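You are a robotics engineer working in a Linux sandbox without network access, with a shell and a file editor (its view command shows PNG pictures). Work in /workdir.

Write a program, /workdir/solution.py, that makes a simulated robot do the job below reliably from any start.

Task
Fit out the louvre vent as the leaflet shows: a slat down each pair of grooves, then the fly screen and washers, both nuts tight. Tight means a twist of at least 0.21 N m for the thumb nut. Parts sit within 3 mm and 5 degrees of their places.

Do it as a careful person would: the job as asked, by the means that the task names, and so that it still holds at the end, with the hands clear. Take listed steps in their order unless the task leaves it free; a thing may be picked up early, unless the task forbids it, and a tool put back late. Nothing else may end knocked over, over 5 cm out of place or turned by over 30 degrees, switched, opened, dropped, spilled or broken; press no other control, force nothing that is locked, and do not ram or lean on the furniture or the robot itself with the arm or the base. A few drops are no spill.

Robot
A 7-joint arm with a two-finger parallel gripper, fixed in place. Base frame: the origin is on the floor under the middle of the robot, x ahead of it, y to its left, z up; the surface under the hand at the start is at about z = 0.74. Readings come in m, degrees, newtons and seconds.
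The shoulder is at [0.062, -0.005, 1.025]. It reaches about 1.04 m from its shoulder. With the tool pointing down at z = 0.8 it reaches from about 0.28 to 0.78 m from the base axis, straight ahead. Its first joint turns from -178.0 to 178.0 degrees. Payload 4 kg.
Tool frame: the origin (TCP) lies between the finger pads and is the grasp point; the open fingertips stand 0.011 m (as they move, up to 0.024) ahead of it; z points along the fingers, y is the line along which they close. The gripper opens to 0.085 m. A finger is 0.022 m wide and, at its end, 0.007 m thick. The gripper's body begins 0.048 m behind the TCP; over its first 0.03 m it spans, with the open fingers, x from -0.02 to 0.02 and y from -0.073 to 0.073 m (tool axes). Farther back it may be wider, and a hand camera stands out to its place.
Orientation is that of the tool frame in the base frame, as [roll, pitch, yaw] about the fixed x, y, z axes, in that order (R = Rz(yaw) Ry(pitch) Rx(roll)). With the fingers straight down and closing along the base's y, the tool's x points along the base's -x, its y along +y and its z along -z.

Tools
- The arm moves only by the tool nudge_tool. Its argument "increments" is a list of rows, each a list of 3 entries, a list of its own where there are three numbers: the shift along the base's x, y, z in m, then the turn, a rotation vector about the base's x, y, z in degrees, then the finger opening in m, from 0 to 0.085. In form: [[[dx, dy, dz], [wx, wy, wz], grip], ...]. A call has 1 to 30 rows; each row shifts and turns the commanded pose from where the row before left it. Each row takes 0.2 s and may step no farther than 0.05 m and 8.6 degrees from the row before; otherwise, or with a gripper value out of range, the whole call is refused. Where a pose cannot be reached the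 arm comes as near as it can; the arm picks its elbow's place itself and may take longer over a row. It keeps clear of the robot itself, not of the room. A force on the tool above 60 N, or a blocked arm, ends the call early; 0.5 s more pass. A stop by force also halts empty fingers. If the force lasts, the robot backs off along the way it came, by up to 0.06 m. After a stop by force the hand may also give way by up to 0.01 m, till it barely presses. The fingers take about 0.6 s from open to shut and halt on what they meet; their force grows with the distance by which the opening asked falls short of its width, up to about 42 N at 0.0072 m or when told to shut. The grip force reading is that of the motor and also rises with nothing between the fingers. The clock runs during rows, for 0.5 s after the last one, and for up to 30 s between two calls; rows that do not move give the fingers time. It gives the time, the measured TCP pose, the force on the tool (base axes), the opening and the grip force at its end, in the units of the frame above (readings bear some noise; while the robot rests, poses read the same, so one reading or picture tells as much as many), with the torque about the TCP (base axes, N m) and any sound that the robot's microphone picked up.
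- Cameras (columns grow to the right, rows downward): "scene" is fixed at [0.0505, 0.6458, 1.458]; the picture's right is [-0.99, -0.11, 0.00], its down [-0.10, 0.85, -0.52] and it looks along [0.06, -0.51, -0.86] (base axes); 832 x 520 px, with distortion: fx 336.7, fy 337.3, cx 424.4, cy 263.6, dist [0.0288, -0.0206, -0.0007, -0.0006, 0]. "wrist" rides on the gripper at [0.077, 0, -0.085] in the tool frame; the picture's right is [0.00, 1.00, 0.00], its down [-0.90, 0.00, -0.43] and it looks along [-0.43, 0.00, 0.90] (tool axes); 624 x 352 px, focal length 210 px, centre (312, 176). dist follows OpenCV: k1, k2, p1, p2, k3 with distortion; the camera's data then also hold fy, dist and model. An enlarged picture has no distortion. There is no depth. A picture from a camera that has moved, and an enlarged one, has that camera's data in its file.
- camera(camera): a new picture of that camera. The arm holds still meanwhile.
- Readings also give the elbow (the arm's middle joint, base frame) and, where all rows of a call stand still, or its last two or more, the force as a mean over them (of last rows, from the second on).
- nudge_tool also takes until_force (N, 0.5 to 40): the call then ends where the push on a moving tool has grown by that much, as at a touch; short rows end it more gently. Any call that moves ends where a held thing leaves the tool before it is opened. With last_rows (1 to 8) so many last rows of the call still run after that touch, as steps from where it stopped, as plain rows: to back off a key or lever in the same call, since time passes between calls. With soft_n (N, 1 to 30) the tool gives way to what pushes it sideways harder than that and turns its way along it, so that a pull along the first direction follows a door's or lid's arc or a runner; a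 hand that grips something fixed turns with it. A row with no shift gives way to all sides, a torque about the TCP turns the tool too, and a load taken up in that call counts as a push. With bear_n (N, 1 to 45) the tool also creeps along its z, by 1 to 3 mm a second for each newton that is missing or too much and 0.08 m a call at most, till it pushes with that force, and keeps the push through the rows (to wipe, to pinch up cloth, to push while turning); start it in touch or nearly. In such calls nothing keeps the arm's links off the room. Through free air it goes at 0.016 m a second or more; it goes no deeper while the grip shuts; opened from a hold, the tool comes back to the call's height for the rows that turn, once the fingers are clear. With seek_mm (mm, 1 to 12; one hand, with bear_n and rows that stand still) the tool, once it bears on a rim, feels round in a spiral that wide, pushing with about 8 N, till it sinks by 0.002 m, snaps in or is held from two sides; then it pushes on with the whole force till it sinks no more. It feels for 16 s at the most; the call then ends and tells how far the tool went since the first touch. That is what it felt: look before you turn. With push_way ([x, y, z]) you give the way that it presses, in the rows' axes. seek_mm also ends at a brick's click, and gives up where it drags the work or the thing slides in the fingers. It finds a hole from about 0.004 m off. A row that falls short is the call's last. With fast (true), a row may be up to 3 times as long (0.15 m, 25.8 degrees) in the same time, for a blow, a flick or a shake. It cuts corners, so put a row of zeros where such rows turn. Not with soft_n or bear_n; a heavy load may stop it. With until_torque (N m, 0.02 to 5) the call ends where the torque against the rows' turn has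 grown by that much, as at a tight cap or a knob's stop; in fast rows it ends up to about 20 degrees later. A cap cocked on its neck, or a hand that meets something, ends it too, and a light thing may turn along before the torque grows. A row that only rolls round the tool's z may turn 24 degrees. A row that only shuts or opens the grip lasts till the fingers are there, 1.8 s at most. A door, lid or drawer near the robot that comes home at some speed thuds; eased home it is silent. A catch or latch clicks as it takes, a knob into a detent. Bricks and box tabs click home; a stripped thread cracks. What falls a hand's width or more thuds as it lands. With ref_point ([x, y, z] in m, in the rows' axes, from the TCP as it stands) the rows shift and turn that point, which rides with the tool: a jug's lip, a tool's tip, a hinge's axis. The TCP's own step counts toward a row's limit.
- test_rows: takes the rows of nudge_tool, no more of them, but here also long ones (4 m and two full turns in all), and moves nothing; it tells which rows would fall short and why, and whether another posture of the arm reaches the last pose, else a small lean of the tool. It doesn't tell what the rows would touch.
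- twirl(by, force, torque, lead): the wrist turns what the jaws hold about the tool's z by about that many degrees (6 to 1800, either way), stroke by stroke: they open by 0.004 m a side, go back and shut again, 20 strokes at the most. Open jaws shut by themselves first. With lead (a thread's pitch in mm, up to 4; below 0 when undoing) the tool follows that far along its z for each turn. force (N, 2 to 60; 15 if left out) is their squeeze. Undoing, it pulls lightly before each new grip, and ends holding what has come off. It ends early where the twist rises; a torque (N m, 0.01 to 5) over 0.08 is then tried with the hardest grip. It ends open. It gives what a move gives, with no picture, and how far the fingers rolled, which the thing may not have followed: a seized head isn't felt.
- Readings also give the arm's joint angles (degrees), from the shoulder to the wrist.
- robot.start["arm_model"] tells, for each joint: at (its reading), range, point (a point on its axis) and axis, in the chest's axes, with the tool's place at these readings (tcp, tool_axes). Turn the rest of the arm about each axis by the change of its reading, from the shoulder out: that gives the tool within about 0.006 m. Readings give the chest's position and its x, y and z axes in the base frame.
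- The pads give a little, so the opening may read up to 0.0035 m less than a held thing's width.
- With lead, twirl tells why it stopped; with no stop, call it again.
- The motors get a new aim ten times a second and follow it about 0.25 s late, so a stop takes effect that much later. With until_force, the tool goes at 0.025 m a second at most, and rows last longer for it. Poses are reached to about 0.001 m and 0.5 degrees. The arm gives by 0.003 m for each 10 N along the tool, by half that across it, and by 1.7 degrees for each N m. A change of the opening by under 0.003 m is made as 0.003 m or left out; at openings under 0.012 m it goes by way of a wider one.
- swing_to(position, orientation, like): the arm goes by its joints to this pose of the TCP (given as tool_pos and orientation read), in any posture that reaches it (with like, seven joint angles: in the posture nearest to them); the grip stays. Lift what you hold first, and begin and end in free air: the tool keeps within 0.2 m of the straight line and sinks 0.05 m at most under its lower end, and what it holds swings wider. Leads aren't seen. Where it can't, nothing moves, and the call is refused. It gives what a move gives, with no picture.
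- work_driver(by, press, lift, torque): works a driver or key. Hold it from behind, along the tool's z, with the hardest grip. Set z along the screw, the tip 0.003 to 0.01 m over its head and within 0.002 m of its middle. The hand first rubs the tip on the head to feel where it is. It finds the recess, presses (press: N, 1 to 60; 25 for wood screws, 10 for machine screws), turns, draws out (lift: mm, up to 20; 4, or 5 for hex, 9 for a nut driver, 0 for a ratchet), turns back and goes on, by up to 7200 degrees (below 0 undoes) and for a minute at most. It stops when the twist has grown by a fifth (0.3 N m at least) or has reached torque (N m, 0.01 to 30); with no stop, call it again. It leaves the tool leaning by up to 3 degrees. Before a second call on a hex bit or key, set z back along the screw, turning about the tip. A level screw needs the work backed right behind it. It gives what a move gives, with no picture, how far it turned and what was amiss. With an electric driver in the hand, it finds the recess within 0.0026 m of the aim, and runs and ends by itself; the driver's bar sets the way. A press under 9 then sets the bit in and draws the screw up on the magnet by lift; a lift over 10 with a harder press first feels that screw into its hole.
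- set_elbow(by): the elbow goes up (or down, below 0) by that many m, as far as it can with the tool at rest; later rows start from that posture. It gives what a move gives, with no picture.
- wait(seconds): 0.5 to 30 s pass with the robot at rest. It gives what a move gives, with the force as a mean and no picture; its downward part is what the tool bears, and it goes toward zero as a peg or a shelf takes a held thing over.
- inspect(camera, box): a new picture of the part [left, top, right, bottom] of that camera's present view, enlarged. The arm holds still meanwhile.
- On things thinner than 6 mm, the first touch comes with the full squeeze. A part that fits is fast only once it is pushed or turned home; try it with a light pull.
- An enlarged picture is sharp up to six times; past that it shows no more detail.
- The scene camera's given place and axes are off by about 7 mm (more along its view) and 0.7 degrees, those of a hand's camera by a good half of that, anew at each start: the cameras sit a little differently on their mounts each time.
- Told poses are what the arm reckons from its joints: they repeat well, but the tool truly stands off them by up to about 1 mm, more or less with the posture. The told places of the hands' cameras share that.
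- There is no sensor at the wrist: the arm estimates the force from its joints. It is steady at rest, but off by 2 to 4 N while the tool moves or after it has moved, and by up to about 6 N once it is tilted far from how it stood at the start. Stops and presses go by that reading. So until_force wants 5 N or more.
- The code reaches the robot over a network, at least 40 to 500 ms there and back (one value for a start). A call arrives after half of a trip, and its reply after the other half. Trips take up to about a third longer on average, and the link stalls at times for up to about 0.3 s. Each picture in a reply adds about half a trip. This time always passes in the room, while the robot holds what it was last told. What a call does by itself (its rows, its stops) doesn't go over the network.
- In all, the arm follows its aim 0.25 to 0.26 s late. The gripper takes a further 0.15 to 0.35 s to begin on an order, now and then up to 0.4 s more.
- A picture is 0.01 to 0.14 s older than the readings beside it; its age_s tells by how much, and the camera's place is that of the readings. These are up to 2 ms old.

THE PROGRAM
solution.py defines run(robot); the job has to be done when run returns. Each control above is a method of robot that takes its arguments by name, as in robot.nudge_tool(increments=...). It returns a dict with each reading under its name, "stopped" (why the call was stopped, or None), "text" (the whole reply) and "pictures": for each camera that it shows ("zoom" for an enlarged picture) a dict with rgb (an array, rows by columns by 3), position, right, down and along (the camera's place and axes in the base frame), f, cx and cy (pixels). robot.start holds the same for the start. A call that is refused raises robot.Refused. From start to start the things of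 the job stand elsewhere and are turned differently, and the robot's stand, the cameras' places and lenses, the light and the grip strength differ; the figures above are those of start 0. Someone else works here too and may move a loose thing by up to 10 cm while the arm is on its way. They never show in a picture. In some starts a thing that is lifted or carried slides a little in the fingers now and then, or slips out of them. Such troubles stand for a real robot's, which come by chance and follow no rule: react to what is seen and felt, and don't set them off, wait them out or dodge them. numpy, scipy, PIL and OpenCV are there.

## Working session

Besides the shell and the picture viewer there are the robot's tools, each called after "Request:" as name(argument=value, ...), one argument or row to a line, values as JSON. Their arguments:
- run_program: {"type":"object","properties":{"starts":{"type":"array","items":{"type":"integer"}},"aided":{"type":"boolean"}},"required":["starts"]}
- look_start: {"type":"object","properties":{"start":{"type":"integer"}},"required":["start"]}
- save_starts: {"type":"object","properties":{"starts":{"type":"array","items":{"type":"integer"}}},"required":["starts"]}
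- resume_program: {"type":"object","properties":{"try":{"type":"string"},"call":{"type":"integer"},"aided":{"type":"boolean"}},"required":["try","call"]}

Start 0 reads:
time_s: 0.0
tool_pos: [0.4668, 0.2778, 1.0209]
orientation: [180.0, 0.0, -179.9]
contact_force: [0.0, 0.0, 0.0]
moment: [0.0, 0.0, 0.0]
finger_gap: 0.0853
grip_force: 0.1
joint angles: [24.2, 27.4, -16.2, 76.4, 7.6, 77.2, 139.7]
elbow: [0.2381, 0.074, 1.399]
chest position: [0.0002, 0.0, 1.0249]
chest axes: [[1.0, 0.0004, 0.0], [-0.0004, 1.0, 0.0], [0.0, 0.0, 1.0]]
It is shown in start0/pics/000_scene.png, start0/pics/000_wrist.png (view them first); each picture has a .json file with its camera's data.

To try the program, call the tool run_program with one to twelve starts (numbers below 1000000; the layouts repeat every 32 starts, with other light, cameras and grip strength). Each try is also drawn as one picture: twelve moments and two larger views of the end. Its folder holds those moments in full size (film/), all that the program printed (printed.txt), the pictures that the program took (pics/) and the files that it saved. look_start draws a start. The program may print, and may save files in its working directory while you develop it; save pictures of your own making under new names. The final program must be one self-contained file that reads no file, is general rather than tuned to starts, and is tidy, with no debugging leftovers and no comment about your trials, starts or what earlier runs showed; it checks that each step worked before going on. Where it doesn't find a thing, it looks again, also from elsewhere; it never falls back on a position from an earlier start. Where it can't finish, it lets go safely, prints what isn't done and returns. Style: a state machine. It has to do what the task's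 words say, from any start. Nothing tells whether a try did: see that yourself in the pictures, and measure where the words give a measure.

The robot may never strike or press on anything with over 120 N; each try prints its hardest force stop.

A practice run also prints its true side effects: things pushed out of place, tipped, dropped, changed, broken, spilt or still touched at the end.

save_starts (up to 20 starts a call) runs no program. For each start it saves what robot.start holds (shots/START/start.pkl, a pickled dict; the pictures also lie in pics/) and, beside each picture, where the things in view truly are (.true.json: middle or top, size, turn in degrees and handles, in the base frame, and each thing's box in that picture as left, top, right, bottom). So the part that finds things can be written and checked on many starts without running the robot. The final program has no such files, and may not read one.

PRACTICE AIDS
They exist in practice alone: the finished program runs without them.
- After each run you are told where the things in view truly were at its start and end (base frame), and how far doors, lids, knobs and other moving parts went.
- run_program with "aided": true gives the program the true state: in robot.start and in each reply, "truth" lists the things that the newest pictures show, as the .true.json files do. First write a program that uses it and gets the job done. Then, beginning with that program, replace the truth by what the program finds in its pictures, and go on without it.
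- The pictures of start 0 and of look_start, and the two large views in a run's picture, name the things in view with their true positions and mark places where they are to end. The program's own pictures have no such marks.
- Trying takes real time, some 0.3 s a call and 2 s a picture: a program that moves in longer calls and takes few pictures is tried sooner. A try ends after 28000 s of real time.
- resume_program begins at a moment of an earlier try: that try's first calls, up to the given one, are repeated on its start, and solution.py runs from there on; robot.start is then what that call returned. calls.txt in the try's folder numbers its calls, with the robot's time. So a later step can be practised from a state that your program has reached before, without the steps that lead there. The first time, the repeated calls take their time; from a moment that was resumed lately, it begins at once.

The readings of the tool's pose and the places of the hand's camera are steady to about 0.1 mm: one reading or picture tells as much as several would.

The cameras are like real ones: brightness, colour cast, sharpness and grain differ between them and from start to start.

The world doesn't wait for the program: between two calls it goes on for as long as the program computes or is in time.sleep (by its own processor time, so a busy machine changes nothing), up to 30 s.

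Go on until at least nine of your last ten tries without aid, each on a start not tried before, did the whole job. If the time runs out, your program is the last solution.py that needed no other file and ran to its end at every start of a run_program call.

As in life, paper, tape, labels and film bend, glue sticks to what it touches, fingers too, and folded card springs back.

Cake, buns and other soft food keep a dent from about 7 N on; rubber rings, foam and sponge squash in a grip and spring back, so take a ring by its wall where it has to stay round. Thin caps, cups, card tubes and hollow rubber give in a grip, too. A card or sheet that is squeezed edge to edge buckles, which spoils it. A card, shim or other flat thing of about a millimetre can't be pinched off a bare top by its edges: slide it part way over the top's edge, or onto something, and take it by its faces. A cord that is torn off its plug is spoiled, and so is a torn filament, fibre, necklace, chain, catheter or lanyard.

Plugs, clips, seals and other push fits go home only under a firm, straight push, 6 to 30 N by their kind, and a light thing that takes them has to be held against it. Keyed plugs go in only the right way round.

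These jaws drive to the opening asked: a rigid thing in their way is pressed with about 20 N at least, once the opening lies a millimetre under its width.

```bash
cd /workdir; ls -laR . | head -50; cat start0/pics/*.json; nproc; free -g; python3 -c "import cv2, scipy, numpy; print(cv2.__version__, scipy.__version__, numpy.__version__)"
```

```text
.:
total 16
drwxr-xr-x  4 agent agent 4096 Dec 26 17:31 .
drwxr-xr-x 22 root  root  4096 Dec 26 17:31 ..
drwxr-xr-x  2 agent agent 4096 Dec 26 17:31 pics
drwxr-xr-x  3 agent agent 4096 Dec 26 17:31 start0

./pics:
total 8
drwxr-xr-x 2 agent agent 4096 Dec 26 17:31 .
drwxr-xr-x 4 agent agent 4096 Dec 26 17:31 ..

./start0:
total 12
drwxr-xr-x 3 agent agent 4096 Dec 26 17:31 .
drwxr-xr-x 4 agent agent 4096 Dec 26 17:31 ..
drwxr-xr-x 2 agent agent 4096 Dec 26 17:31 pics

./start0/pics:
total 1044
drwxr-xr-x 2 agent agent   4096 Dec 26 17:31 .
drwxr-xr-x 3 agent agent   4096 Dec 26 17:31 ..
-rw-r--r-- 1 agent agent    278 Jan  1  1970 000_scene.json
-rw-r--r-- 1 agent agent 692071 Jan  1  1970 000_scene.png
-rw-r--r-- 1 agent agent    195 Jan  1  1970 000_wrist.json
-rw-r--r-- 1 agent agent 359862 Jan  1  1970 000_wrist.png
{"position": [0.0505, 0.6458, 1.458], "right": [-0.9936, -0.1128, 0.0], "down": [-0.0966, 0.8504, -0.5172], "along": [0.0583, -0.5139, -0.8559], "f": 336.7, "cx": 424.4, "cy": 263.6, "fy": 337.3, "dist": [0.0288, -0.0206, -0.0007, -0.0006, 0], "model": "radial", "age_s": 0.099}{"position": [0.3893, 0.278, 1.1056], "right": [-0.0021, 1.0, -0.0009], "down": [0.9029, 0.0023, 0.4297], "along": [0.4297, 0.0001, -0.9029], "f": 210.4, "cx": 312.0, "cy": 176.0, "age_s": 0.044}2
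               total        used        free      shared  buff/cache   available
Mem:               3           0           3           0           0           3
Swap:              0           0           0
4.12.0 1.16.1 2.3.5
```

View /workdir/start0/pics/000_scene.png

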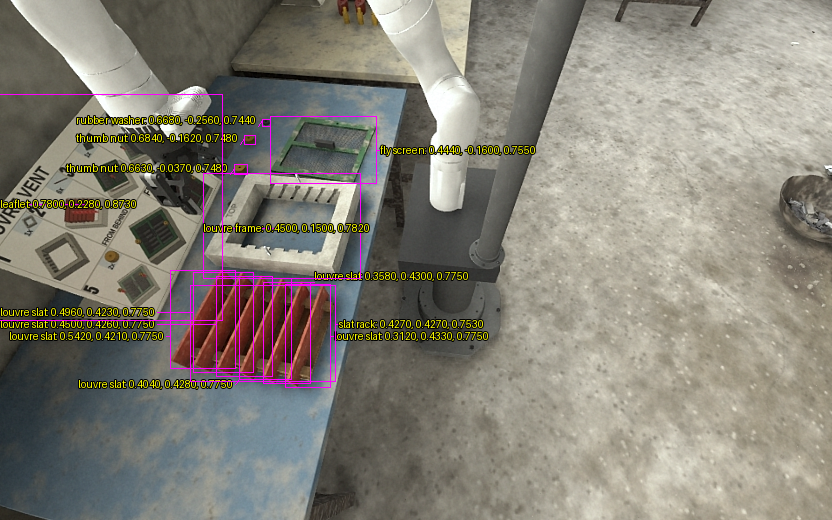

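View /workdir/start0/pics/000_wrist.png

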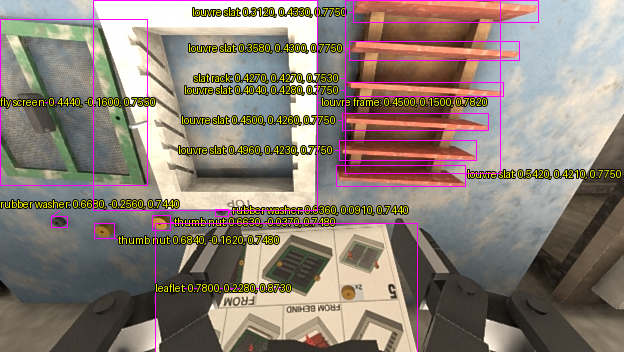

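Request:
save_starts(
  starts=[0,1,2,3,4,5,6,7,8,9,10,11,12,13,14,15,16,17,18,19],
)

```text
shots/0: start.pkl, pics/000_scene.true.json, pics/000_wrist.true.json
shots/1: start.pkl, pics/000_scene.true.json, pics/000_wrist.true.json
shots/2: start.pkl, pics/000_scene.true.json, pics/000_wrist.true.json
shots/3: start.pkl, pics/000_scene.true.json, pics/000_wrist.true.json
shots/4: start.pkl, pics/000_scene.true.json, pics/000_wrist.true.json
shots/5: start.pkl, pics/000_scene.true.json, pics/000_wrist.true.json
shots/6: start.pkl, pics/000_scene.true.json, pics/000_wrist.true.json
shots/7: start.pkl, pics/000_scene.true.json, pics/000_wrist.true.json
shots/8: start.pkl, pics/000_scene.true.json, pics/000_wrist.true.json
shots/9: start.pkl, pics/000_scene.true.json, pics/000_wrist.true.json
shots/10: start.pkl, pics/000_scene.true.json, pics/000_wrist.true.json
shots/11: start.pkl, pics/000_scene.true.json, pics/000_wrist.true.json
shots/12: start.pkl, pics/000_scene.true.json, pics/000_wrist.true.json
shots/13: start.pkl, pics/000_scene.true.json, pics/000_wrist.true.json
shots/14: start.pkl, pics/000_scene.true.json, pics/000_wrist.true.json
shots/15: start.pkl, pics/000_scene.true.json, pics/000_wrist.true.json
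shots/16: start.pkl, pics/000_scene.true.json, pics/000_wrist.true.json
shots/17: start.pkl, pics/000_scene.true.json, pics/000_wrist.true.json
shots/18: start.pkl, pics/000_scene.true.json, pics/000_wrist.true.json
shots/19: start.pkl, pics/000_scene.true.json, pics/000_wrist.true.json
```

```bash
cd /workdir; ls -R shots/0; cat shots/0/pics/000_scene.true.json; echo; python3 -c "
import pickle
d=pickle.load(open('shots/0/start.pkl','rb'))
for k,v in d.items():
    if k=='pictures':
        for c,p in v.items():
            print(c,{a:(b if a!='rgb' else b.shape) for a,b in p.items()})
    else: print(k,':',v)
"
```

```text
shots/0:
pics
start.pkl

shots/0/pics:
000_scene.json
000_scene.png
000_scene.true.json
000_wrist.json
000_wrist.png
000_wrist.true.json
{"time_s": 0.0, "things": [{"name": "louvre slat", "centre": [0.312, 0.433, 0.775], "size": [0.204, 0.006, 0.054], "yaw": -93.0, "tilt": 0, "foot_top_z": [0.748, 0.802], "box": [285, 284, 330, 387]}, {"name": "louvre slat", "centre": [0.358, 0.43, 0.775], "size": [0.204, 0.006, 0.054], "yaw": -93.0, "tilt": 0, "foot_top_z": [0.748, 0.802], "box": [263, 282, 310, 383]}, {"name": "louvre slat", "centre": [0.404, 0.428, 0.775], "size": [0.204, 0.006, 0.054], "yaw": -93.0, "tilt": 0, "foot_top_z": [0.748, 0.802], "box": [239, 278, 291, 379]}, {"name": "louvre slat", "centre": [0.45, 0.426, 0.775], "size": [0.204, 0.006, 0.054], "yaw": -93.0, "tilt": 0, "foot_top_z": [0.748, 0.802], "box": [216, 276, 272, 376]}, {"name": "louvre slat", "centre": [0.496, 0.423, 0.775], "size": [0.204, 0.006, 0.054], "yaw": -93.0, "tilt": 0, "foot_top_z": [0.748, 0.802], "box": [193, 272, 253, 372]}, {"name": "louvre slat", "centre": [0.542, 0.421, 0.775], "size": [0.204, 0.006, 0.054], "yaw": -93.0, "tilt": 0, "foot_top_z": [0.748, 0.802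], "box": [170, 270, 235, 368]}, {"name": "fly screen", "centre": [0.444, -0.16, 0.755], "size": [0.25, 0.25, 0.03], "yaw": -94.0, "tilt": 0, "foot_top_z": [0.74, 0.77], "box": [270, 116, 376, 183]}, {"name": "rubber washer", "centre": [0.668, -0.256, 0.744], "size": [0.022, 0.022, 0.008], "yaw": 113.0, "tilt": 0, "foot_top_z": [0.74, 0.748], "box": [262, 119, 270, 126]}, {"name": "rubber washer", "centre": [0.636, 0.091, 0.744], "size": [0.022, 0.022, 0.008], "yaw": 62.0, "tilt": 0, "foot_top_z": [0.74, 0.748]}, {"name": "thumb nut", "centre": [0.684, -0.162, 0.748], "size": [0.03, 0.03, 0.016], "yaw": -6.0, "tilt": 0, "foot_top_z": [0.74, 0.756], "box": [244, 135, 255, 144]}, {"name": "thumb nut", "centre": [0.663, -0.037, 0.748], "size": [0.03, 0.03, 0.016], "yaw": -91.0, "tilt": 0, "foot_top_z": [0.74, 0.756], "box": [234, 164, 247, 174]}, {"name": "louvre frame", "centre": [0.45, 0.15, 0.782], "size": [0.26, 0.3, 0.085], "yaw": -90.0, "tilt": 0, "foot_top_z": [0.74, 0.825], "box": [203, 173, 360, 278]}, {"name": "slat rack", "centre": [0.427, 0.427, 0.753], "size": [0.17, 0.27, 0.026], "yaw": -93.0, "tilt": 0, "foot_top_z": [0.74, 0.766], "box": [190, 285, 335, 381]}, {"name": "leaflet", "centre": [0.78, 0.228, 0.873], "size": [0.42, 0.193, 0.265], "yaw": -86.0, "tilt": 0, "foot_top_z": [0.74, 1.005], "box": [-21, 94, 222, 320]}]}
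stopped : None
text : time_s: 0.0
tool_pos: [0.4668, 0.2778, 1.0209]
orientation: [180.0, 0.0, -179.9]
contact_force: [0.0, 0.0, 0.0]
moment: [0.0, 0.0, 0.0]
finger_gap: 0.0853
grip_force: 0.1
joint angles: [24.2, 27.4, -16.2, 76.4, 7.6, 77.2, 139.7]
elbow: [0.2381, 0.074, 1.399]
chest position: [0.0002, 0.0, 1.0249]
chest axes: [[1.0, 0.0004, 0.0], [-0.0004, 1.0, 0.0], [0.0, 0.0, 1.0]]
time_s : 0.0
tool_pos : [0.4668, 0.2778, 1.0209]
orientation : [180.0, 0.0, -179.9]
contact_force : [0.0, 0.0, 0.0]
moment : [0.0, 0.0, 0.0]
finger_gap : 0.0853
grip_force : 0.1
joint angles : [24.2, 27.4, -16.2, 76.4, 7.6, 77.2, 139.7]
elbow : [0.2381, 0.074, 1.399]
chest position : [0.0002, 0.0, 1.0249]
chest axes : [[1.0, 0.0004, 0.0], [-0.0004, 1.0, 0.0], [0.0, 0.0, 1.0]]
scene {'position': array([0.0505, 0.6458, 1.458 ]), 'right': array([-0.9936, -0.1128,  0.    ]), 'down': array([-0.0966,  0.8504, -0.5172]), 'along': array([ 0.0583, -0.5139, -0.8559]), 'f': 336.7, 'cx': 424.4, 'cy': 263.6, 'fy': 337.3, 'dist': array([ 0.0288, -0.0206, -0.0007, -0.0006,  0.    ]), 'model': 'radial', 'age_s': 0.099, 'rgb': (520, 832, 3)}
wrist {'position': array([0.3893, 0.278 , 1.1056]), 'right': array([-2.1e-03,  1.0e+00, -9.0e-04]), 'down': array([0.9029, 0.0023, 0.4297]), 'along': array([ 4.297e-01,  1.000e-04, -9.029e-01]), 'f': 210.4, 'cx': 312.0, 'cy': 176.0, 'age_s': 0.044, 'rgb': (352, 624, 3)}
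arm_model : {'at': [24.24, 27.43, -16.2, 76.39, 7.58, 77.22, 139.66], 'range': [[-175.0, 175.0], [-126.0, 126.0], [-175.0, 175.0], [2.0, 145.0], [-175.0, 175.0], [-117.0, 117.0], [-175.0, 175.0]], 'point': [[0.06, 0.0, -0.1284], [0.0622, -0.0049, 0.0], [0.1532, 0.0291, 0.1867], [0.2376, 0.0738, 0.3743], [0.3885, 0.2104, 0.329], [0.4671, 0.2775, 0.3056], [0.467, 0.2776, 0.1381]], 'axis': [[0.0, 0.0, 1.0], [-0.4106, 0.9118, 0.0], [-0.42, -0.1891, -0.8876], [-0.6201, 0.7739, 0.1286], [-0.7428, -0.6319, 0.2211], [-0.648, 0.7617, -0.0001], [-0.0001, 0.0, 1.0]], 'slides': [False, False, False, False, False, False, False], 'tcp': [0.467, 0.2776, -0.0039], 'tool_axes': [[-1.0, -0.0008, -0.0001], [-0.0008, 1.0, 0.0], [0.0001, 0.0, -1.0]]}
```

Request:
save_starts(
  starts=[20,21,22,23,24,25,26,27,28,29,30,31],
)

```text
shots/20: start.pkl, pics/000_scene.true.json, pics/000_wrist.true.json
shots/21: start.pkl, pics/000_scene.true.json, pics/000_wrist.true.json
shots/22: start.pkl, pics/000_scene.true.json, pics/000_wrist.true.json
shots/23: start.pkl, pics/000_scene.true.json, pics/000_wrist.true.json
shots/24: start.pkl, pics/000_scene.true.json, pics/000_wrist.true.json
shots/25: start.pkl, pics/000_scene.true.json, pics/000_wrist.true.json
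shots/26: start.pkl, pics/000_scene.true.json, pics/000_wrist.true.json
shots/27: start.pkl, pics/000_scene.true.json, pics/000_wrist.true.json
shots/28: start.pkl, pics/000_scene.true.json, pics/000_wrist.true.json
shots/29: start.pkl, pics/000_scene.true.json, pics/000_wrist.true.json
shots/30: start.pkl, pics/000_scene.true.json, pics/000_wrist.true.json
shots/31: start.pkl, pics/000_scene.true.json, pics/000_wrist.true.json
```

```bash
cd /workdir; cat > summ.py <<'E'
import json,pickle,glob
for s in range(32):
    T=json.load(open(f'shots/{s}/pics/000_scene.true.json'))['things']
    W=json.load(open(f'shots/{s}/pics/000_wrist.true.json'))['things']
    d=pickle.load(open(f'shots/{s}/start.pkl','rb'))
    seen={}
    for t in T+W:
        seen[(t['name'],tuple(t['centre']))]=t
    print('==',s,d['tool_pos'],d['orientation'],d['pictures']['scene']['position'], d['chest position'], 'nslat',sum(k[0]=='louvre slat' for k in seen))
    first=True
    for k,t in seen.items():
        if t['name']=='louvre slat':
            if not first: continue
            first=False
        print('   ',t['name'],t['centre'],t['size'],t['yaw'],t['tilt'],t['foot_top_z'])
E
python3 summ.py | head -230
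```

```text
== 0 [0.4668, 0.2778, 1.0209] [180.0, 0.0, -179.9] [0.0505 0.6458 1.458 ] [0.0002, 0.0, 1.0249] nslat 6
    louvre slat [0.312, 0.433, 0.775] [0.204, 0.006, 0.054] -93.0 0 [0.748, 0.802]
    fly screen [0.444, -0.16, 0.755] [0.25, 0.25, 0.03] -94.0 0 [0.74, 0.77]
    rubber washer [0.668, -0.256, 0.744] [0.022, 0.022, 0.008] 113.0 0 [0.74, 0.748]
    rubber washer [0.636, 0.091, 0.744] [0.022, 0.022, 0.008] 62.0 0 [0.74, 0.748]
    thumb nut [0.684, -0.162, 0.748] [0.03, 0.03, 0.016] -6.0 0 [0.74, 0.756]
    thumb nut [0.663, -0.037, 0.748] [0.03, 0.03, 0.016] -91.0 0 [0.74, 0.756]
    louvre frame [0.45, 0.15, 0.782] [0.26, 0.3, 0.085] -90.0 0 [0.74, 0.825]
    slat rack [0.427, 0.427, 0.753] [0.17, 0.27, 0.026] -93.0 0 [0.74, 0.766]
    leaflet [0.78, 0.228, 0.873] [0.42, 0.193, 0.265] -86.0 0 [0.74, 1.005]
== 1 [0.434, -0.2988, 1.0679] [180.0, 0.0, -179.9] [0.2264 0.6482 1.4602] [0.0002, 0.0001, 1.0249] nslat 6
    louvre slat [0.428, 0.331, 0.775] [0.204, 0.006, 0.054] -89.0 0 [0.748, 0.802]
    fly screen [0.472, -0.271, 0.755] [0.25, 0.25, 0.03] -174.0 0 [0.74, 0.77]
    rubber washer [0.723, 0.014, 0.744] [0.022, 0.022, 0.008] -65.0 0 [0.74, 0.748]
    rubber washer [0.723, -0.098, 0.744] [0.022, 0.022, 0.008] -22.0 0 [0.74, 0.748]
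    thumb nut [0.646, -0.287, 0.748] [0.03, 0.03, 0.016] 137.0 0 [0.74, 0.756]
    thumb nut [0.721, -0.038, 0.748] [0.03, 0.03, 0.016] 56.0 0 [0.74, 0.756]
== 2 [0.5082, -0.1923, 1.0472] [180.0, 0.0, -180.0] [0.2215 0.6443 1.2994] [-0.0001, -0.0001, 1.0247] nslat 6
    louvre slat [0.397, 0.421, 0.775] [0.204, 0.006, 0.054] -75.0 0 [0.748, 0.802]
    fly screen [0.456, -0.151, 0.755] [0.25, 0.25, 0.03] -85.0 0 [0.74, 0.77]
    rubber washer [0.721, -0.263, 0.744] [0.022, 0.022, 0.008] 11.0 0 [0.74, 0.748]
    rubber washer [0.697, -0.163, 0.744] [0.022, 0.022, 0.008] 28.0 0 [0.74, 0.748]
    thumb nut [0.753, -0.183, 0.748] [0.03, 0.03, 0.016] -40.0 0 [0.74, 0.756]
    thumb nut [0.653, -0.341, 0.748] [0.03, 0.03, 0.016] -112.0 0 [0.74, 0.756]
    louvre frame [0.5, 0.15, 0.782] [0.26, 0.3, 0.085] -90.0 0 [0.74, 0.825]
== 3 [0.4533, 0.076, 1.0824] [-180.0, -0.1, 180.0] [0.0543 0.4968 1.4588] [0.0, -0.0, 1.0247] nslat 6
    louvre slat [0.345, 0.493, 0.775] [0.204, 0.006, 0.054] -97.0 0 [0.748, 0.802]
    fly screen [0.436, -0.137, 0.755] [0.25, 0.25, 0.03] -92.0 0 [0.74, 0.77]
    rubber washer [0.757, -0.087, 0.744] [0.022, 0.022, 0.008] 150.0 0 [0.74, 0.748]
    rubber washer [0.604, -0.092, 0.744] [0.022, 0.022, 0.008] -78.0 0 [0.74, 0.748]
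    thumb nut [0.716, -0.231, 0.748] [0.03, 0.03, 0.016] -160.0 0 [0.74, 0.756]
    thumb nut [0.608, -0.245, 0.748] [0.03, 0.03, 0.016] -163.0 0 [0.74, 0.756]
    louvre frame [0.45, 0.15, 0.782] [0.26, 0.3, 0.085] -90.0 0 [0.74, 0.825]
== 4 [0.429, 0.1646, 1.0938] [-180.0, 0.0, -180.0] [0.4015 0.6442 1.2994] [-0.0002, -0.0001, 1.0248] nslat 6
    louvre slat [0.388, 0.349, 0.775] [0.204, 0.006, 0.054] -89.0 0 [0.748, 0.802]
    fly screen [0.503, -0.224, 0.755] [0.25, 0.25, 0.03] -88.0 0 [0.74, 0.77]
    rubber washer [0.711, 0.134, 0.744] [0.022, 0.022, 0.008] 145.0 0 [0.74, 0.748]
    rubber washer [0.755, -0.231, 0.744] [0.022, 0.022, 0.008] 124.0 0 [0.74, 0.748]
    thumb nut [0.542, -0.418, 0.748] [0.03, 0.03, 0.016] -72.0 0 [0.74, 0.756]
    thumb nut [0.749, -0.291, 0.748] [0.03, 0.03, 0.016] -160.0 0 [0.74, 0.756]
    louvre frame [0.5, 0.05, 0.782] [0.26, 0.3, 0.085] -90.0 0 [0.74, 0.825]
    slat rack [0.503, 0.352, 0.753] [0.17, 0.27, 0.026] -89.0 0 [0.74, 0.766]
== 5 [0.3564, 0.29, 1.0043] [180.0, 0.0, 180.0] [0.3995 0.4984 1.457 ] [-0.0, 0.0001, 1.0248] nslat 6
    louvre slat [0.431, 0.443, 0.775] [0.204, 0.006, 0.054] -96.0 0 [0.748, 0.802]
    fly screen [0.498, -0.176, 0.755] [0.25, 0.25, 0.03] -88.0 0 [0.74, 0.77]
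    rubber washer [0.704, -0.083, 0.744] [0.022, 0.022, 0.008] 50.0 0 [0.74, 0.748]
    rubber washer [0.693, -0.028, 0.744] [0.022, 0.022, 0.008] 174.0 0 [0.74, 0.748]
    thumb nut [0.752, 0.109, 0.748] [0.03, 0.03, 0.016] 11.0 0 [0.74, 0.756]
    thumb nut [0.698, -0.14, 0.748] [0.03, 0.03, 0.016] 6.0 0 [0.74, 0.756]
    louvre frame [0.55, 0.15, 0.782] [0.26, 0.3, 0.085] -90.0 0 [0.74, 0.825]
    slat rack [0.546, 0.431, 0.753] [0.17, 0.27, 0.026] -96.0 0 [0.74, 0.766]
== 6 [0.4054, -0.2172, 1.1028] [180.0, 0.0, 180.0] [0.2228 0.4946 1.2995] [0.0, -0.0001, 1.0247] nslat 6
    louvre slat [0.319, 0.304, 0.775] [0.204, 0.006, 0.054] -99.0 0 [0.748, 0.802]
    fly screen [0.379, -0.335, 0.755] [0.25, 0.25, 0.03] -67.0 0 [0.74, 0.77]
    rubber washer [0.609, -0.225, 0.744] [0.022, 0.022, 0.008] -47.0 0 [0.74, 0.748]
    rubber washer [0.663, -0.241, 0.744] [0.022, 0.022, 0.008] 4.0 0 [0.74, 0.748]
    thumb nut [0.665, -0.407, 0.748] [0.03, 0.03, 0.016] -56.0 0 [0.74, 0.756]
    thumb nut [0.608, -0.174, 0.748] [0.03, 0.03, 0.016] -118.0 0 [0.74, 0.756]
    louvre frame [0.4, 0.0, 0.782] [0.26, 0.3, 0.085] -90.0 0 [0.74, 0.825]
== 7 [0.3516, 0.2805, 1.1003] [-180.0, 0.0, -180.0] [ 0.2211 -0.4952  1.4585] [-0.0001, 0.0, 1.0246] nslat 6
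    louvre slat [0.336, 0.282, 0.775] [0.204, 0.006, 0.054] -71.0 0 [0.748, 0.802]
    fly screen [0.432, -0.326, 0.755] [0.25, 0.25, 0.03] -107.0 0 [0.74, 0.77]
    rubber washer [0.636, -0.304, 0.744] [0.022, 0.022, 0.008] 15.0 0 [0.74, 0.748]
    rubber washer [0.724, -0.394, 0.744] [0.022, 0.022, 0.008] 130.0 0 [0.74, 0.748]
    thumb nut [0.627, -0.165, 0.748] [0.03, 0.03, 0.016] -103.0 0 [0.74, 0.756]
    thumb nut [0.625, -0.234, 0.748] [0.03, 0.03, 0.016] 22.0 0 [0.74, 0.756]
    slat rack [0.445, 0.32, 0.753] [0.17, 0.27, 0.026] -71.0 0 [0.74, 0.766]
    louvre frame [0.45, 0.0, 0.782] [0.26, 0.3, 0.085] -90.0 0 [0.74, 0.825]
== 8 [0.4322, 0.1555, 1.0392] [-179.9, 0.0, -179.8] [0.4027 0.6459 1.2985] [-0.0002, -0.0, 1.0248] nslat 6
    louvre slat [0.313, 0.475, 0.775] [0.204, 0.006, 0.054] -69.0 0 [0.748, 0.802]
    fly screen [0.405, -0.176, 0.755] [0.25, 0.25, 0.03] 79.0 0 [0.74, 0.77]
    rubber washer [0.597, -0.119, 0.744] [0.022, 0.022, 0.008] 24.0 0 [0.74, 0.748]
    rubber washer [0.642, 0.24, 0.744] [0.022, 0.022, 0.008] -123.0 0 [0.74, 0.748]
    thumb nut [0.759, -0.108, 0.748] [0.03, 0.03, 0.016] -158.0 0 [0.74, 0.756]
    thumb nut [0.637, 0.018, 0.748] [0.03, 0.03, 0.016] -146.0 0 [0.74, 0.756]
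    louvre frame [0.45, 0.2, 0.782] [0.26, 0.3, 0.085] -90.0 0 [0.74, 0.825]
    leaflet [0.822, 0.196, 0.873] [0.42, 0.193, 0.265] -91.0 0 [0.74, 1.005]
== 9 [0.3701, 0.272, 1.0465] [-179.9, 0.0, -179.9] [ 0.4052 -0.4963  1.4599] [0.0001, 0.0002, 1.0247] nslat 6
    louvre slat [0.47, 0.366, 0.775] [0.204, 0.006, 0.054] -79.0 0 [0.748, 0.802]
    fly screen [0.515, -0.19, 0.755] [0.25, 0.25, 0.03] -90.0 0 [0.74, 0.77]
    rubber washer [0.747, 0.067, 0.744] [0.022, 0.022, 0.008] -147.0 0 [0.74, 0.748]
    rubber washer [0.709, -0.275, 0.744] [0.022, 0.022, 0.008] -70.0 0 [0.74, 0.748]
    thumb nut [0.753, -0.042, 0.748] [0.03, 0.03, 0.016] 17.0 0 [0.74, 0.756]
    thumb nut [0.618, -0.352, 0.748] [0.03, 0.03, 0.016] -167.0 0 [0.74, 0.756]
    louvre frame [0.55, 0.1, 0.782] [0.26, 0.3, 0.085] -90.0 0 [0.74, 0.825]
    slat rack [0.583, 0.389, 0.753] [0.17, 0.27, 0.026] -79.0 0 [0.74, 0.766]
== 10 [0.4377, -0.1402, 1.0595] [180.0, 0.0, -180.0] [ 0.3987 -0.646   1.298 ] [-0.0001, 0.0001, 1.0249] nslat 6
    louvre slat [0.493, -0.032, 0.775] [0.204, 0.006, 0.054] -112.0 0 [0.748, 0.802]
    fly screen [0.063, -0.555, 0.755] [0.25, 0.25, 0.03] 58.0 0 [0.74, 0.77]
    rubber washer [0.207, -0.435, 0.744] [0.022, 0.022, 0.008] -86.0 0 [0.74, 0.748]
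    rubber washer [0.359, -0.515, 0.744] [0.022, 0.022, 0.008] 73.0 0 [0.74, 0.748]
    thumb nut [0.24, -0.398, 0.748] [0.03, 0.03, 0.016] 42.0 0 [0.74, 0.756]
    thumb nut [0.258, -0.716, 0.748] [0.03, 0.03, 0.016] -53.0 0 [0.74, 0.756]
    louvre frame [0.353, -0.283, 0.782] [0.26, 0.3, 0.085] -135.0 0 [0.74, 0.825]
    slat rack [0.6, -0.074, 0.753] [0.17, 0.27, 0.026] -112.0 0 [0.74, 0.766]
== 11 [0.4396, -0.1341, 1.0668] [179.9, 0.1, -179.8] [0.2185 0.497  1.4575] [-0.0, 0.0, 1.0248] nslat 6
    louvre slat [0.298, 0.435, 0.775] [0.204, 0.006, 0.054] -86.0 0 [0.748, 0.802]
    fly screen [0.388, -0.168, 0.755] [0.25, 0.25, 0.03] 0.0 0 [0.74, 0.77]
    rubber washer [0.553, -0.162, 0.744] [0.022, 0.022, 0.008] 157.0 0 [0.74, 0.748]
    rubber washer [0.603, -0.16, 0.744] [0.022, 0.022, 0.008] -158.0 0 [0.74, 0.748]
    thumb nut [0.597, -0.264, 0.748] [0.03, 0.03, 0.016] 44.0 0 [0.74, 0.756]
    thumb nut [0.636, -0.044, 0.748] [0.03, 0.03, 0.016] -4.0 0 [0.74, 0.756]
    louvre frame [0.45, 0.15, 0.782] [0.26, 0.3, 0.085] -90.0 0 [0.74, 0.825]
== 12 [0.3052, 0.3437, 1.0622] [-180.0, 0.0, -179.9] [0.4001 0.6458 1.458 ] [0.0, -0.0, 1.0247] nslat 6
    louvre slat [0.338, 0.468, 0.775] [0.204, 0.006, 0.054] -87.0 0 [0.748, 0.802]
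    fly screen [0.419, -0.096, 0.755] [0.25, 0.25, 0.03] -2.0 0 [0.74, 0.77]
    rubber washer [0.632, 0.075, 0.744] [0.022, 0.022, 0.008] -122.0 0 [0.74, 0.748]
    rubber washer [0.503, -0.278, 0.744] [0.022, 0.022, 0.008] 88.0 0 [0.74, 0.748]
    thumb nut [0.702, -0.074, 0.748] [0.03, 0.03, 0.016] 38.0 0 [0.74, 0.756]
    thumb nut [0.642, 0.184, 0.748] [0.03, 0.03, 0.016] -76.0 0 [0.74, 0.756]
    louvre frame [0.45, 0.2, 0.782] [0.26, 0.3, 0.085] -90.0 0 [0.74, 0.825]
    slat rack [0.452, 0.474, 0.753] [0.17, 0.27, 0.026] -87.0 0 [0.74, 0.766]
== 13 [0.5051, 0.0229, 1.0155] [180.0, 0.0, 180.0] [0.3987 0.6464 1.4578] [-0.0001, -0.0001, 1.0248] nslat 6
    louvre slat [0.313, 0.432, 0.775] [0.204, 0.006, 0.054] -66.0 0 [0.748, 0.802]
    fly screen [0.406, -0.255, 0.755] [0.25, 0.25, 0.03] -69.0 0 [0.74, 0.77]
    rubber washer [0.634, 0.197, 0.744] [0.022, 0.022, 0.008] 175.0 0 [0.74, 0.748]
    rubber washer [0.604, -0.168, 0.744] [0.022, 0.022, 0.008] 160.0 0 [0.74, 0.748]
    thumb nut [0.628, -0.288, 0.748] [0.03, 0.03, 0.016] 117.0 0 [0.74, 0.756]
    thumb nut [0.616, -0.1, 0.748] [0.03, 0.03, 0.016] 42.0 0 [0.74, 0.756]
    louvre frame [0.45, 0.15, 0.782] [0.26, 0.3, 0.085] -90.0 0 [0.74, 0.825]
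    leaflet [0.8, 0.096, 0.873] [0.42, 0.193, 0.265] -95.0 0 [0.74, 1.005]
== 14 [0.2901, 0.3568, 1.0515] [-180.0, 0.0, 180.0] [0.3978 0.6471 1.4577] [-0.0, -0.0001, 1.0247] nslat 6
    louvre slat [0.401, 0.33, 0.775] [0.204, 0.006, 0.054] -82.0 0 [0.748, 0.802]
    fly screen [0.546, -0.313, 0.755] [0.25, 0.25, 0.03] 103.0 0 [0.74, 0.77]
    rubber washer [0.762, 0.115, 0.744] [0.022, 0.022, 0.008] -72.0 0 [0.74, 0.748]
    rubber washer [0.769, -0.236, 0.744] [0.022, 0.022, 0.008] 154.0 0 [0.74, 0.748]
    thumb nut [0.784, -0.303, 0.748] [0.03, 0.03, 0.016] -165.0 0 [0.74, 0.756]
    thumb nut [0.778, -0.088, 0.748] [0.03, 0.03, 0.016] -113.0 0 [0.74, 0.756]
    slat rack [0.515, 0.346, 0.753] [0.17, 0.27, 0.026] -82.0 0 [0.74, 0.766]
== 15 [0.3153, 0.2894, 1.1008] [180.0, 0.0, 180.0] [0.3998 0.498  1.2971] [-0.0001, -0.0001, 1.0247] nslat 6
    louvre slat [0.434, 0.501, 0.775] [0.204, 0.006, 0.054] -94.0 0 [0.748, 0.802]
    fly screen [0.467, -0.124, 0.755] [0.25, 0.25, 0.03] 99.0 0 [0.74, 0.77]
    rubber washer [0.65, -0.226, 0.744] [0.022, 0.022, 0.008] -30.0 0 [0.74, 0.748]
    rubber washer [0.682, 0.271, 0.744] [0.022, 0.022, 0.008] -37.0 0 [0.74, 0.748]
    thumb nut [0.687, 0.121, 0.748] [0.03, 0.03, 0.016] 6.0 0 [0.74, 0.756]
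    thumb nut [0.671, -0.112, 0.748] [0.03, 0.03, 0.016] -119.0 0 [0.74, 0.756]
    louvre frame [0.5, 0.2, 0.782] [0.26, 0.3, 0.085] -90.0 0 [0.74, 0.825]
== 16 [0.4584, 0.0365, 1.0996] [179.9, 0.0, -179.9] [ 0.4025 -0.4946  1.2994] [0.0, 0.0001, 1.0249] nslat 6
    louvre slat [0.409, 0.399, 0.775] [0.204, 0.006, 0.054] -77.0 0 [0.748, 0.802]
    fly screen [0.437, -0.193, 0.755] [0.25, 0.25, 0.03] -88.0 0 [0.74, 0.77]
    rubber washer [0.673, -0.067, 0.744] [0.022, 0.022, 0.008] 108.0 0 [0.74, 0.748]
    rubber washer [0.669, -0.167, 0.744] [0.022, 0.022, 0.008] -10.0 0 [0.74, 0.748]
    thumb nut [0.617, -0.307, 0.748] [0.03, 0.03, 0.016] -136.0 0 [0.74, 0.756]
    thumb nut [0.713, -0.225, 0.748] [0.03, 0.03, 0.016] 117.0 0 [0.74, 0.756]
    louvre frame [0.5, 0.1, 0.782] [0.26, 0.3, 0.085] -90.0 0 [0.74, 0.825]
== 17 [0.4303, 0.1848, 1.0561] [-180.0, 0.0, -180.0] [0.4042 0.4976 1.4584] [0.0001, -0.0001, 1.0249] nslat 6
    louvre slat [0.374, 0.392, 0.775] [0.204, 0.006, 0.054] -66.0 0 [0.748, 0.802]
    fly screen [0.416, -0.21, 0.755] [0.25, 0.25, 0.03] -102.0 0 [0.74, 0.77]
    rubber washer [0.634, -0.127, 0.744] [0.022, 0.022, 0.008] -19.0 0 [0.74, 0.748]
    rubber washer [0.636, 0.248, 0.744] [0.022, 0.022, 0.008] -128.0 0 [0.74, 0.748]
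    thumb nut [0.574, -0.021, 0.748] [0.03, 0.03, 0.016] -121.0 0 [0.74, 0.756]
    thumb nut [0.628, -0.287, 0.748] [0.03, 0.03, 0.016] -102.0 0 [0.74, 0.756]
    louvre frame [0.45, 0.15, 0.782] [0.26, 0.3, 0.085] -90.0 0 [0.74, 0.825]
    slat rack [0.48, 0.438, 0.753] [0.17, 0.27, 0.026] -66.0 0 [0.74, 0.766]
    leaflet [0.79, 0.183, 0.873] [0.42, 0.193, 0.265] -87.0 0 [0.74, 1.005]
== 18 [0.4273, 0.2844, 1.0099] [-180.0, 0.0, -179.9] [0.0555 0.4978 1.4593] [0.0002, -0.0001, 1.0248] nslat 6
    louvre slat [0.279, 0.328, 0.775] [0.204, 0.006, 0.054] -90.0 0 [0.748, 0.802]
    fly screen [0.4, -0.288, 0.755] [0.25, 0.25, 0.03] 172.0 0 [0.74, 0.77]
    rubber washer [0.7, -0.169, 0.744] [0.022, 0.022, 0.008] 20.0 0 [0.74, 0.748]
    rubber washer [0.648, -0.057, 0.744] [0.022, 0.022, 0.008] 163.0 0 [0.74, 0.748]
    thumb nut [0.584, -0.114, 0.748] [0.03, 0.03, 0.016] -80.0 0 [0.74, 0.756]
    thumb nut [0.647, -0.149, 0.748] [0.03, 0.03, 0.016] -176.0 0 [0.74, 0.756]
    slat rack [0.394, 0.328, 0.753] [0.17, 0.27, 0.026] -90.0 0 [0.74, 0.766]
    louvre frame [0.45, 0.05, 0.782] [0.26, 0.3, 0.085] -90.0 0 [0.74, 0.825]
== 19 [0.4432, 0.3418, 1.0396] [180.0, 0.0, -179.9] [ 0.3993 -0.4948  1.4587] [-0.0001, 0.0001, 1.0246] nslat 6
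    louvre slat [0.379, 0.419, 0.775] [0.204, 0.006, 0.054] -106.0 0 [0.748, 0.802]
    fly screen [0.459, -0.215, 0.755] [0.25, 0.25, 0.03] -177.0 0 [0.74, 0.77]
    rubber washer [0.646, 0.142, 0.744] [0.022, 0.022, 0.008] -83.0 0 [0.74, 0.748]
    rubber washer [0.633, -0.21, 0.744] [0.022, 0.022, 0.008] -6.0 0 [0.74, 0.748]
    thumb nut [0.731, -0.186, 0.748] [0.03, 0.03, 0.016] 2.0 0 [0.74, 0.756]
    thumb nut [0.763, -0.293, 0.748] [0.03, 0.03, 0.016] 130.0 0 [0.74, 0.756]
    slat rack [0.489, 0.387, 0.753] [0.17, 0.27, 0.026] -106.0 0 [0.74, 0.766]
    louvre frame [0.45, 0.1, 0.782] [0.26, 0.3, 0.085] -90.0 0 [0.74, 0.825]
    leaflet [0.778, 0.166, 0.873] [0.42, 0.193, 0.265] -89.0 0 [0.74, 1.005]
== 20 [0.3042, 0.3445, 1.0738] [179.9, 0.0, -180.0] [ 0.0535 -0.6446  1.4599] [-0.0, -0.0001, 1.025] nslat 6
    louvre slat [0.413, 0.459, 0.775] [0.204, 0.006, 0.054] -93.0 0 [0.748, 0.802]
    fly screen [0.506, -0.241, 0.755] [0.25, 0.25, 0.03] 1.0 0 [0.74, 0.77]
    rubber washer [0.572, -0.017, 0.744] [0.022, 0.022, 0.008] 85.0 0 [0.74, 0.748]
    rubber washer [0.72, -0.094, 0.744] [0.022, 0.022, 0.008] -6.0 0 [0.74, 0.748]
    thumb nut [0.762, -0.319, 0.748] [0.03, 0.03, 0.016] 136.0 0 [0.74, 0.756]
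    thumb nut [0.669, -0.091, 0.748] [0.03, 0.03, 0.016] 89.0 0 [0.74, 0.756]
    slat rack [0.528, 0.454, 0.753] [0.17, 0.27, 0.026] -93.0 0 [0.74, 0.766]
    louvre frame [0.55, 0.15, 0.782] [0.26, 0.3, 0.085] -90.0 0 [0.74, 0.825]
== 21 [0.3386, 0.3107, 1.0094] [179.9, 0.0, -180.0] [0.4019 0.4966 1.2978] [-0.0001, 0.0, 1.0247] nslat 6
    louvre slat [0.373, 0.389, 0.775] [0.204, 0.006, 0.054] -96.0 0 [0.748, 0.802]
    fly screen [0.457, -0.26, 0.755] [0.25, 0.25, 0.03] -169.0 0 [0.74, 0.77]
    rubber washer [0.76, -0.265, 0.744] [0.022, 0.022, 0.008] 134.0 0 [0.74, 0.748]
    rubber washer [0.735, -0.372, 0.744] [0.022, 0.022, 0.008] 21.0 0 [0.74, 0.748]
    thumb nut [0.659, -0.201, 0.748] [0.03, 0.03, 0.016] 73.0 0 [0.74, 0.756]
    thumb nut [0.622, -0.082, 0.748] [0.03, 0.03, 0.016] 7.0 0 [0.74, 0.756]
    slat rack [0.487, 0.377, 0.753] [0.17, 0.27, 0.026] -96.0 0 [0.74, 0.766]
    louvre frame [0.5, 0.1, 0.782] [0.26, 0.3, 0.085] -90.0 0 [0.74, 0.825]
== 22 [0.4344, 0.1479, 1.051] [-179.9, -0.1, -179.9] [0.3998 0.4969 1.2975] [0.0001, 0.0, 1.0248] nslat 6
    louvre slat [0.37, 0.486, 0.775] [0.204, 0.006, 0.054] -101.0 0 [0.748, 0.802]
    fly screen [0.448, -0.182, 0.755] [0.25, 0.25, 0.03] 2.0 0 [0.74, 0.77]
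    rubber washer [0.683, 0.177, 0.744] [0.022, 0.022, 0.008] -119.0 0 [0.74, 0.748]
    rubber washer [0.613, -0.057, 0.744] [0.022, 0.022, 0.008] -29.0 0 [0.74, 0.748]
    thumb nut [0.638, -0.216, 0.748] [0.03, 0.03, 0.016] -3.0 0 [0.74, 0.756]
    thumb nut [0.618, -0.344, 0.748] [0.03, 0.03, 0.016] 150.0 0 [0.74, 0.756]
    louvre frame [0.5, 0.15, 0.782] [0.26, 0.3, 0.085] -90.0 0 [0.74, 0.825]
    slat rack [0.483, 0.464, 0.753] [0.17, 0.27, 0.026] -101.0 0 [0.74, 0.766]
== 23 [0.4333, 0.2215, 1.0839] [-180.0, 0.0, 179.9] [0.3963 0.647  1.4583] [0.0001, -0.0001, 1.0247] nslat 6
    louvre slat [0.314, 0.425, 0.775] [0.204, 0.006, 0.054] -104.0 0 [0.748, 0.802]
    fly screen [0.395, -0.184, 0.755] [0.25, 0.25, 0.03] -90.0 0 [0.74, 0.77]
    rubber washer [0.586, -0.272, 0.744] [0.022, 0.022, 0.008] 115.0 0 [0.74, 0.748]
    rubber washer [0.645, 0.123, 0.744] [0.022, 0.022, 0.008] 115.0 0 [0.74, 0.748]
    thumb nut [0.649, -0.271, 0.748] [0.03, 0.03, 0.016] -1.0 0 [0.74, 0.756]
    thumb nut [0.713, -0.252, 0.748] [0.03, 0.03, 0.016] -163.0 0 [0.74, 0.756]
    louvre frame [0.45, 0.1, 0.782] [0.26, 0.3, 0.085] -90.0 0 [0.74, 0.825]
    slat rack [0.426, 0.398, 0.753] [0.17, 0.27, 0.026] -104.0 0 [0.74, 0.766]
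== 24 [0.4363, -0.1441, 1.0902] [180.0, 0.0, 180.0] [0.2234 0.4967 1.4584] [-0.0001, 0.0001, 1.0248] nslat 6
    louvre slat [0.325, 0.404, 0.775] [0.204, 0.006, 0.054] -73.0 0 [0.748, 0.802]
    fly screen [0.464, -0.27, 0.755] [0.25, 0.25, 0.03] -25.0 0 [0.74, 0.77]
    rubber washer [0.407, -0.047, 0.744] [0.022, 0.022, 0.008] 156.0 0 [0.74, 0.748]
    rubber washer [0.725, -0.038, 0.744] [0.022, 0.022, 0.008] -64.0 0 [0.74, 0.748]
    thumb nut [0.565, -0.049, 0.748] [0.03, 0.03, 0.016] -43.0 0 [0.74, 0.756]
    thumb nut [0.646, -0.051, 0.748] [0.03, 0.03, 0.016] -1.0 0 [0.74, 0.756]
    louvre frame [0.45, 0.15, 0.782] [0.26, 0.3, 0.085] -90.0 0 [0.74, 0.825]
== 25 [0.4083, 0.2112, 1.1053] [180.0, 0.0, -179.9] [0.4014 0.4974 1.4574] [-0.0001, -0.0001, 1.0248] nslat 6
    louvre slat [0.336, 0.465, 0.775] [0.204, 0.006, 0.054] -73.0 0 [0.748, 0.802]
    fly screen [0.429, -0.125, 0.755] [0.25, 0.25, 0.03] 167.0 0 [0.74, 0.77]
    rubber washer [0.813, -0.142, 0.744] [0.022, 0.022, 0.008] -7.0 0 [0.74, 0.748]
    rubber washer [0.646, -0.039, 0.744] [0.022, 0.022, 0.008] 18.0 0 [0.74, 0.748]
    thumb nut [0.739, -0.011, 0.748] [0.03, 0.03, 0.016] 146.0 0 [0.74, 0.756]
    thumb nut [0.711, -0.138, 0.748] [0.03, 0.03, 0.016] 78.0 0 [0.74, 0.756]
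    louvre frame [0.45, 0.2, 0.782] [0.26, 0.3, 0.085] -90.0 0 [0.74, 0.825]
== 26 [0.4503, 0.3041, 1.0365] [180.0, 0.0, 180.0] [ 0.4012 -0.4953  1.4584] [0.0, -0.0002, 1.0248] nslat 6
    louvre slat [0.453, 0.376, 0.775] [0.204, 0.006, 0.054] -64.0 0 [0.748, 0.802]
    fly screen [0.517, -0.214, 0.755] [0.25, 0.25, 0.03] -90.0 0 [0.74, 0.77]
    rubber washer [0.747, -0.005, 0.744] [0.022, 0.022, 0.008] 35.0 0 [0.74, 0.748]
```

```bash
cd /workdir; python3 -c "
import cv2,numpy as np
for b in range(4):
    ims=[cv2.resize(cv2.imread(f'shots/{s}/pics/000_scene.png'),(624,390),interpolation=cv2.INTER_AREA) for s in range(b*9,min(b*9+9,32))]
    while len(ims)<9: ims.append(ims[0]*0)
    cv2.imwrite(f'm_scene{b}.png',np.vstack([np.hstack(ims[i*3:i*3+3]) for i in range(3)]))
    ims=[cv2.imread(f'shots/{s}/pics/000_wrist.png') for s in range(b*9,min(b*9+9,32))]
    while len(ims)<9: ims.append(ims[0]*0)
    cv2.imwrite(f'm_wrist{b}.png',np.vstack([np.hstack(ims[i*3:i*3+3]) for i in range(3)]))
"
```

```text
(no output)
```

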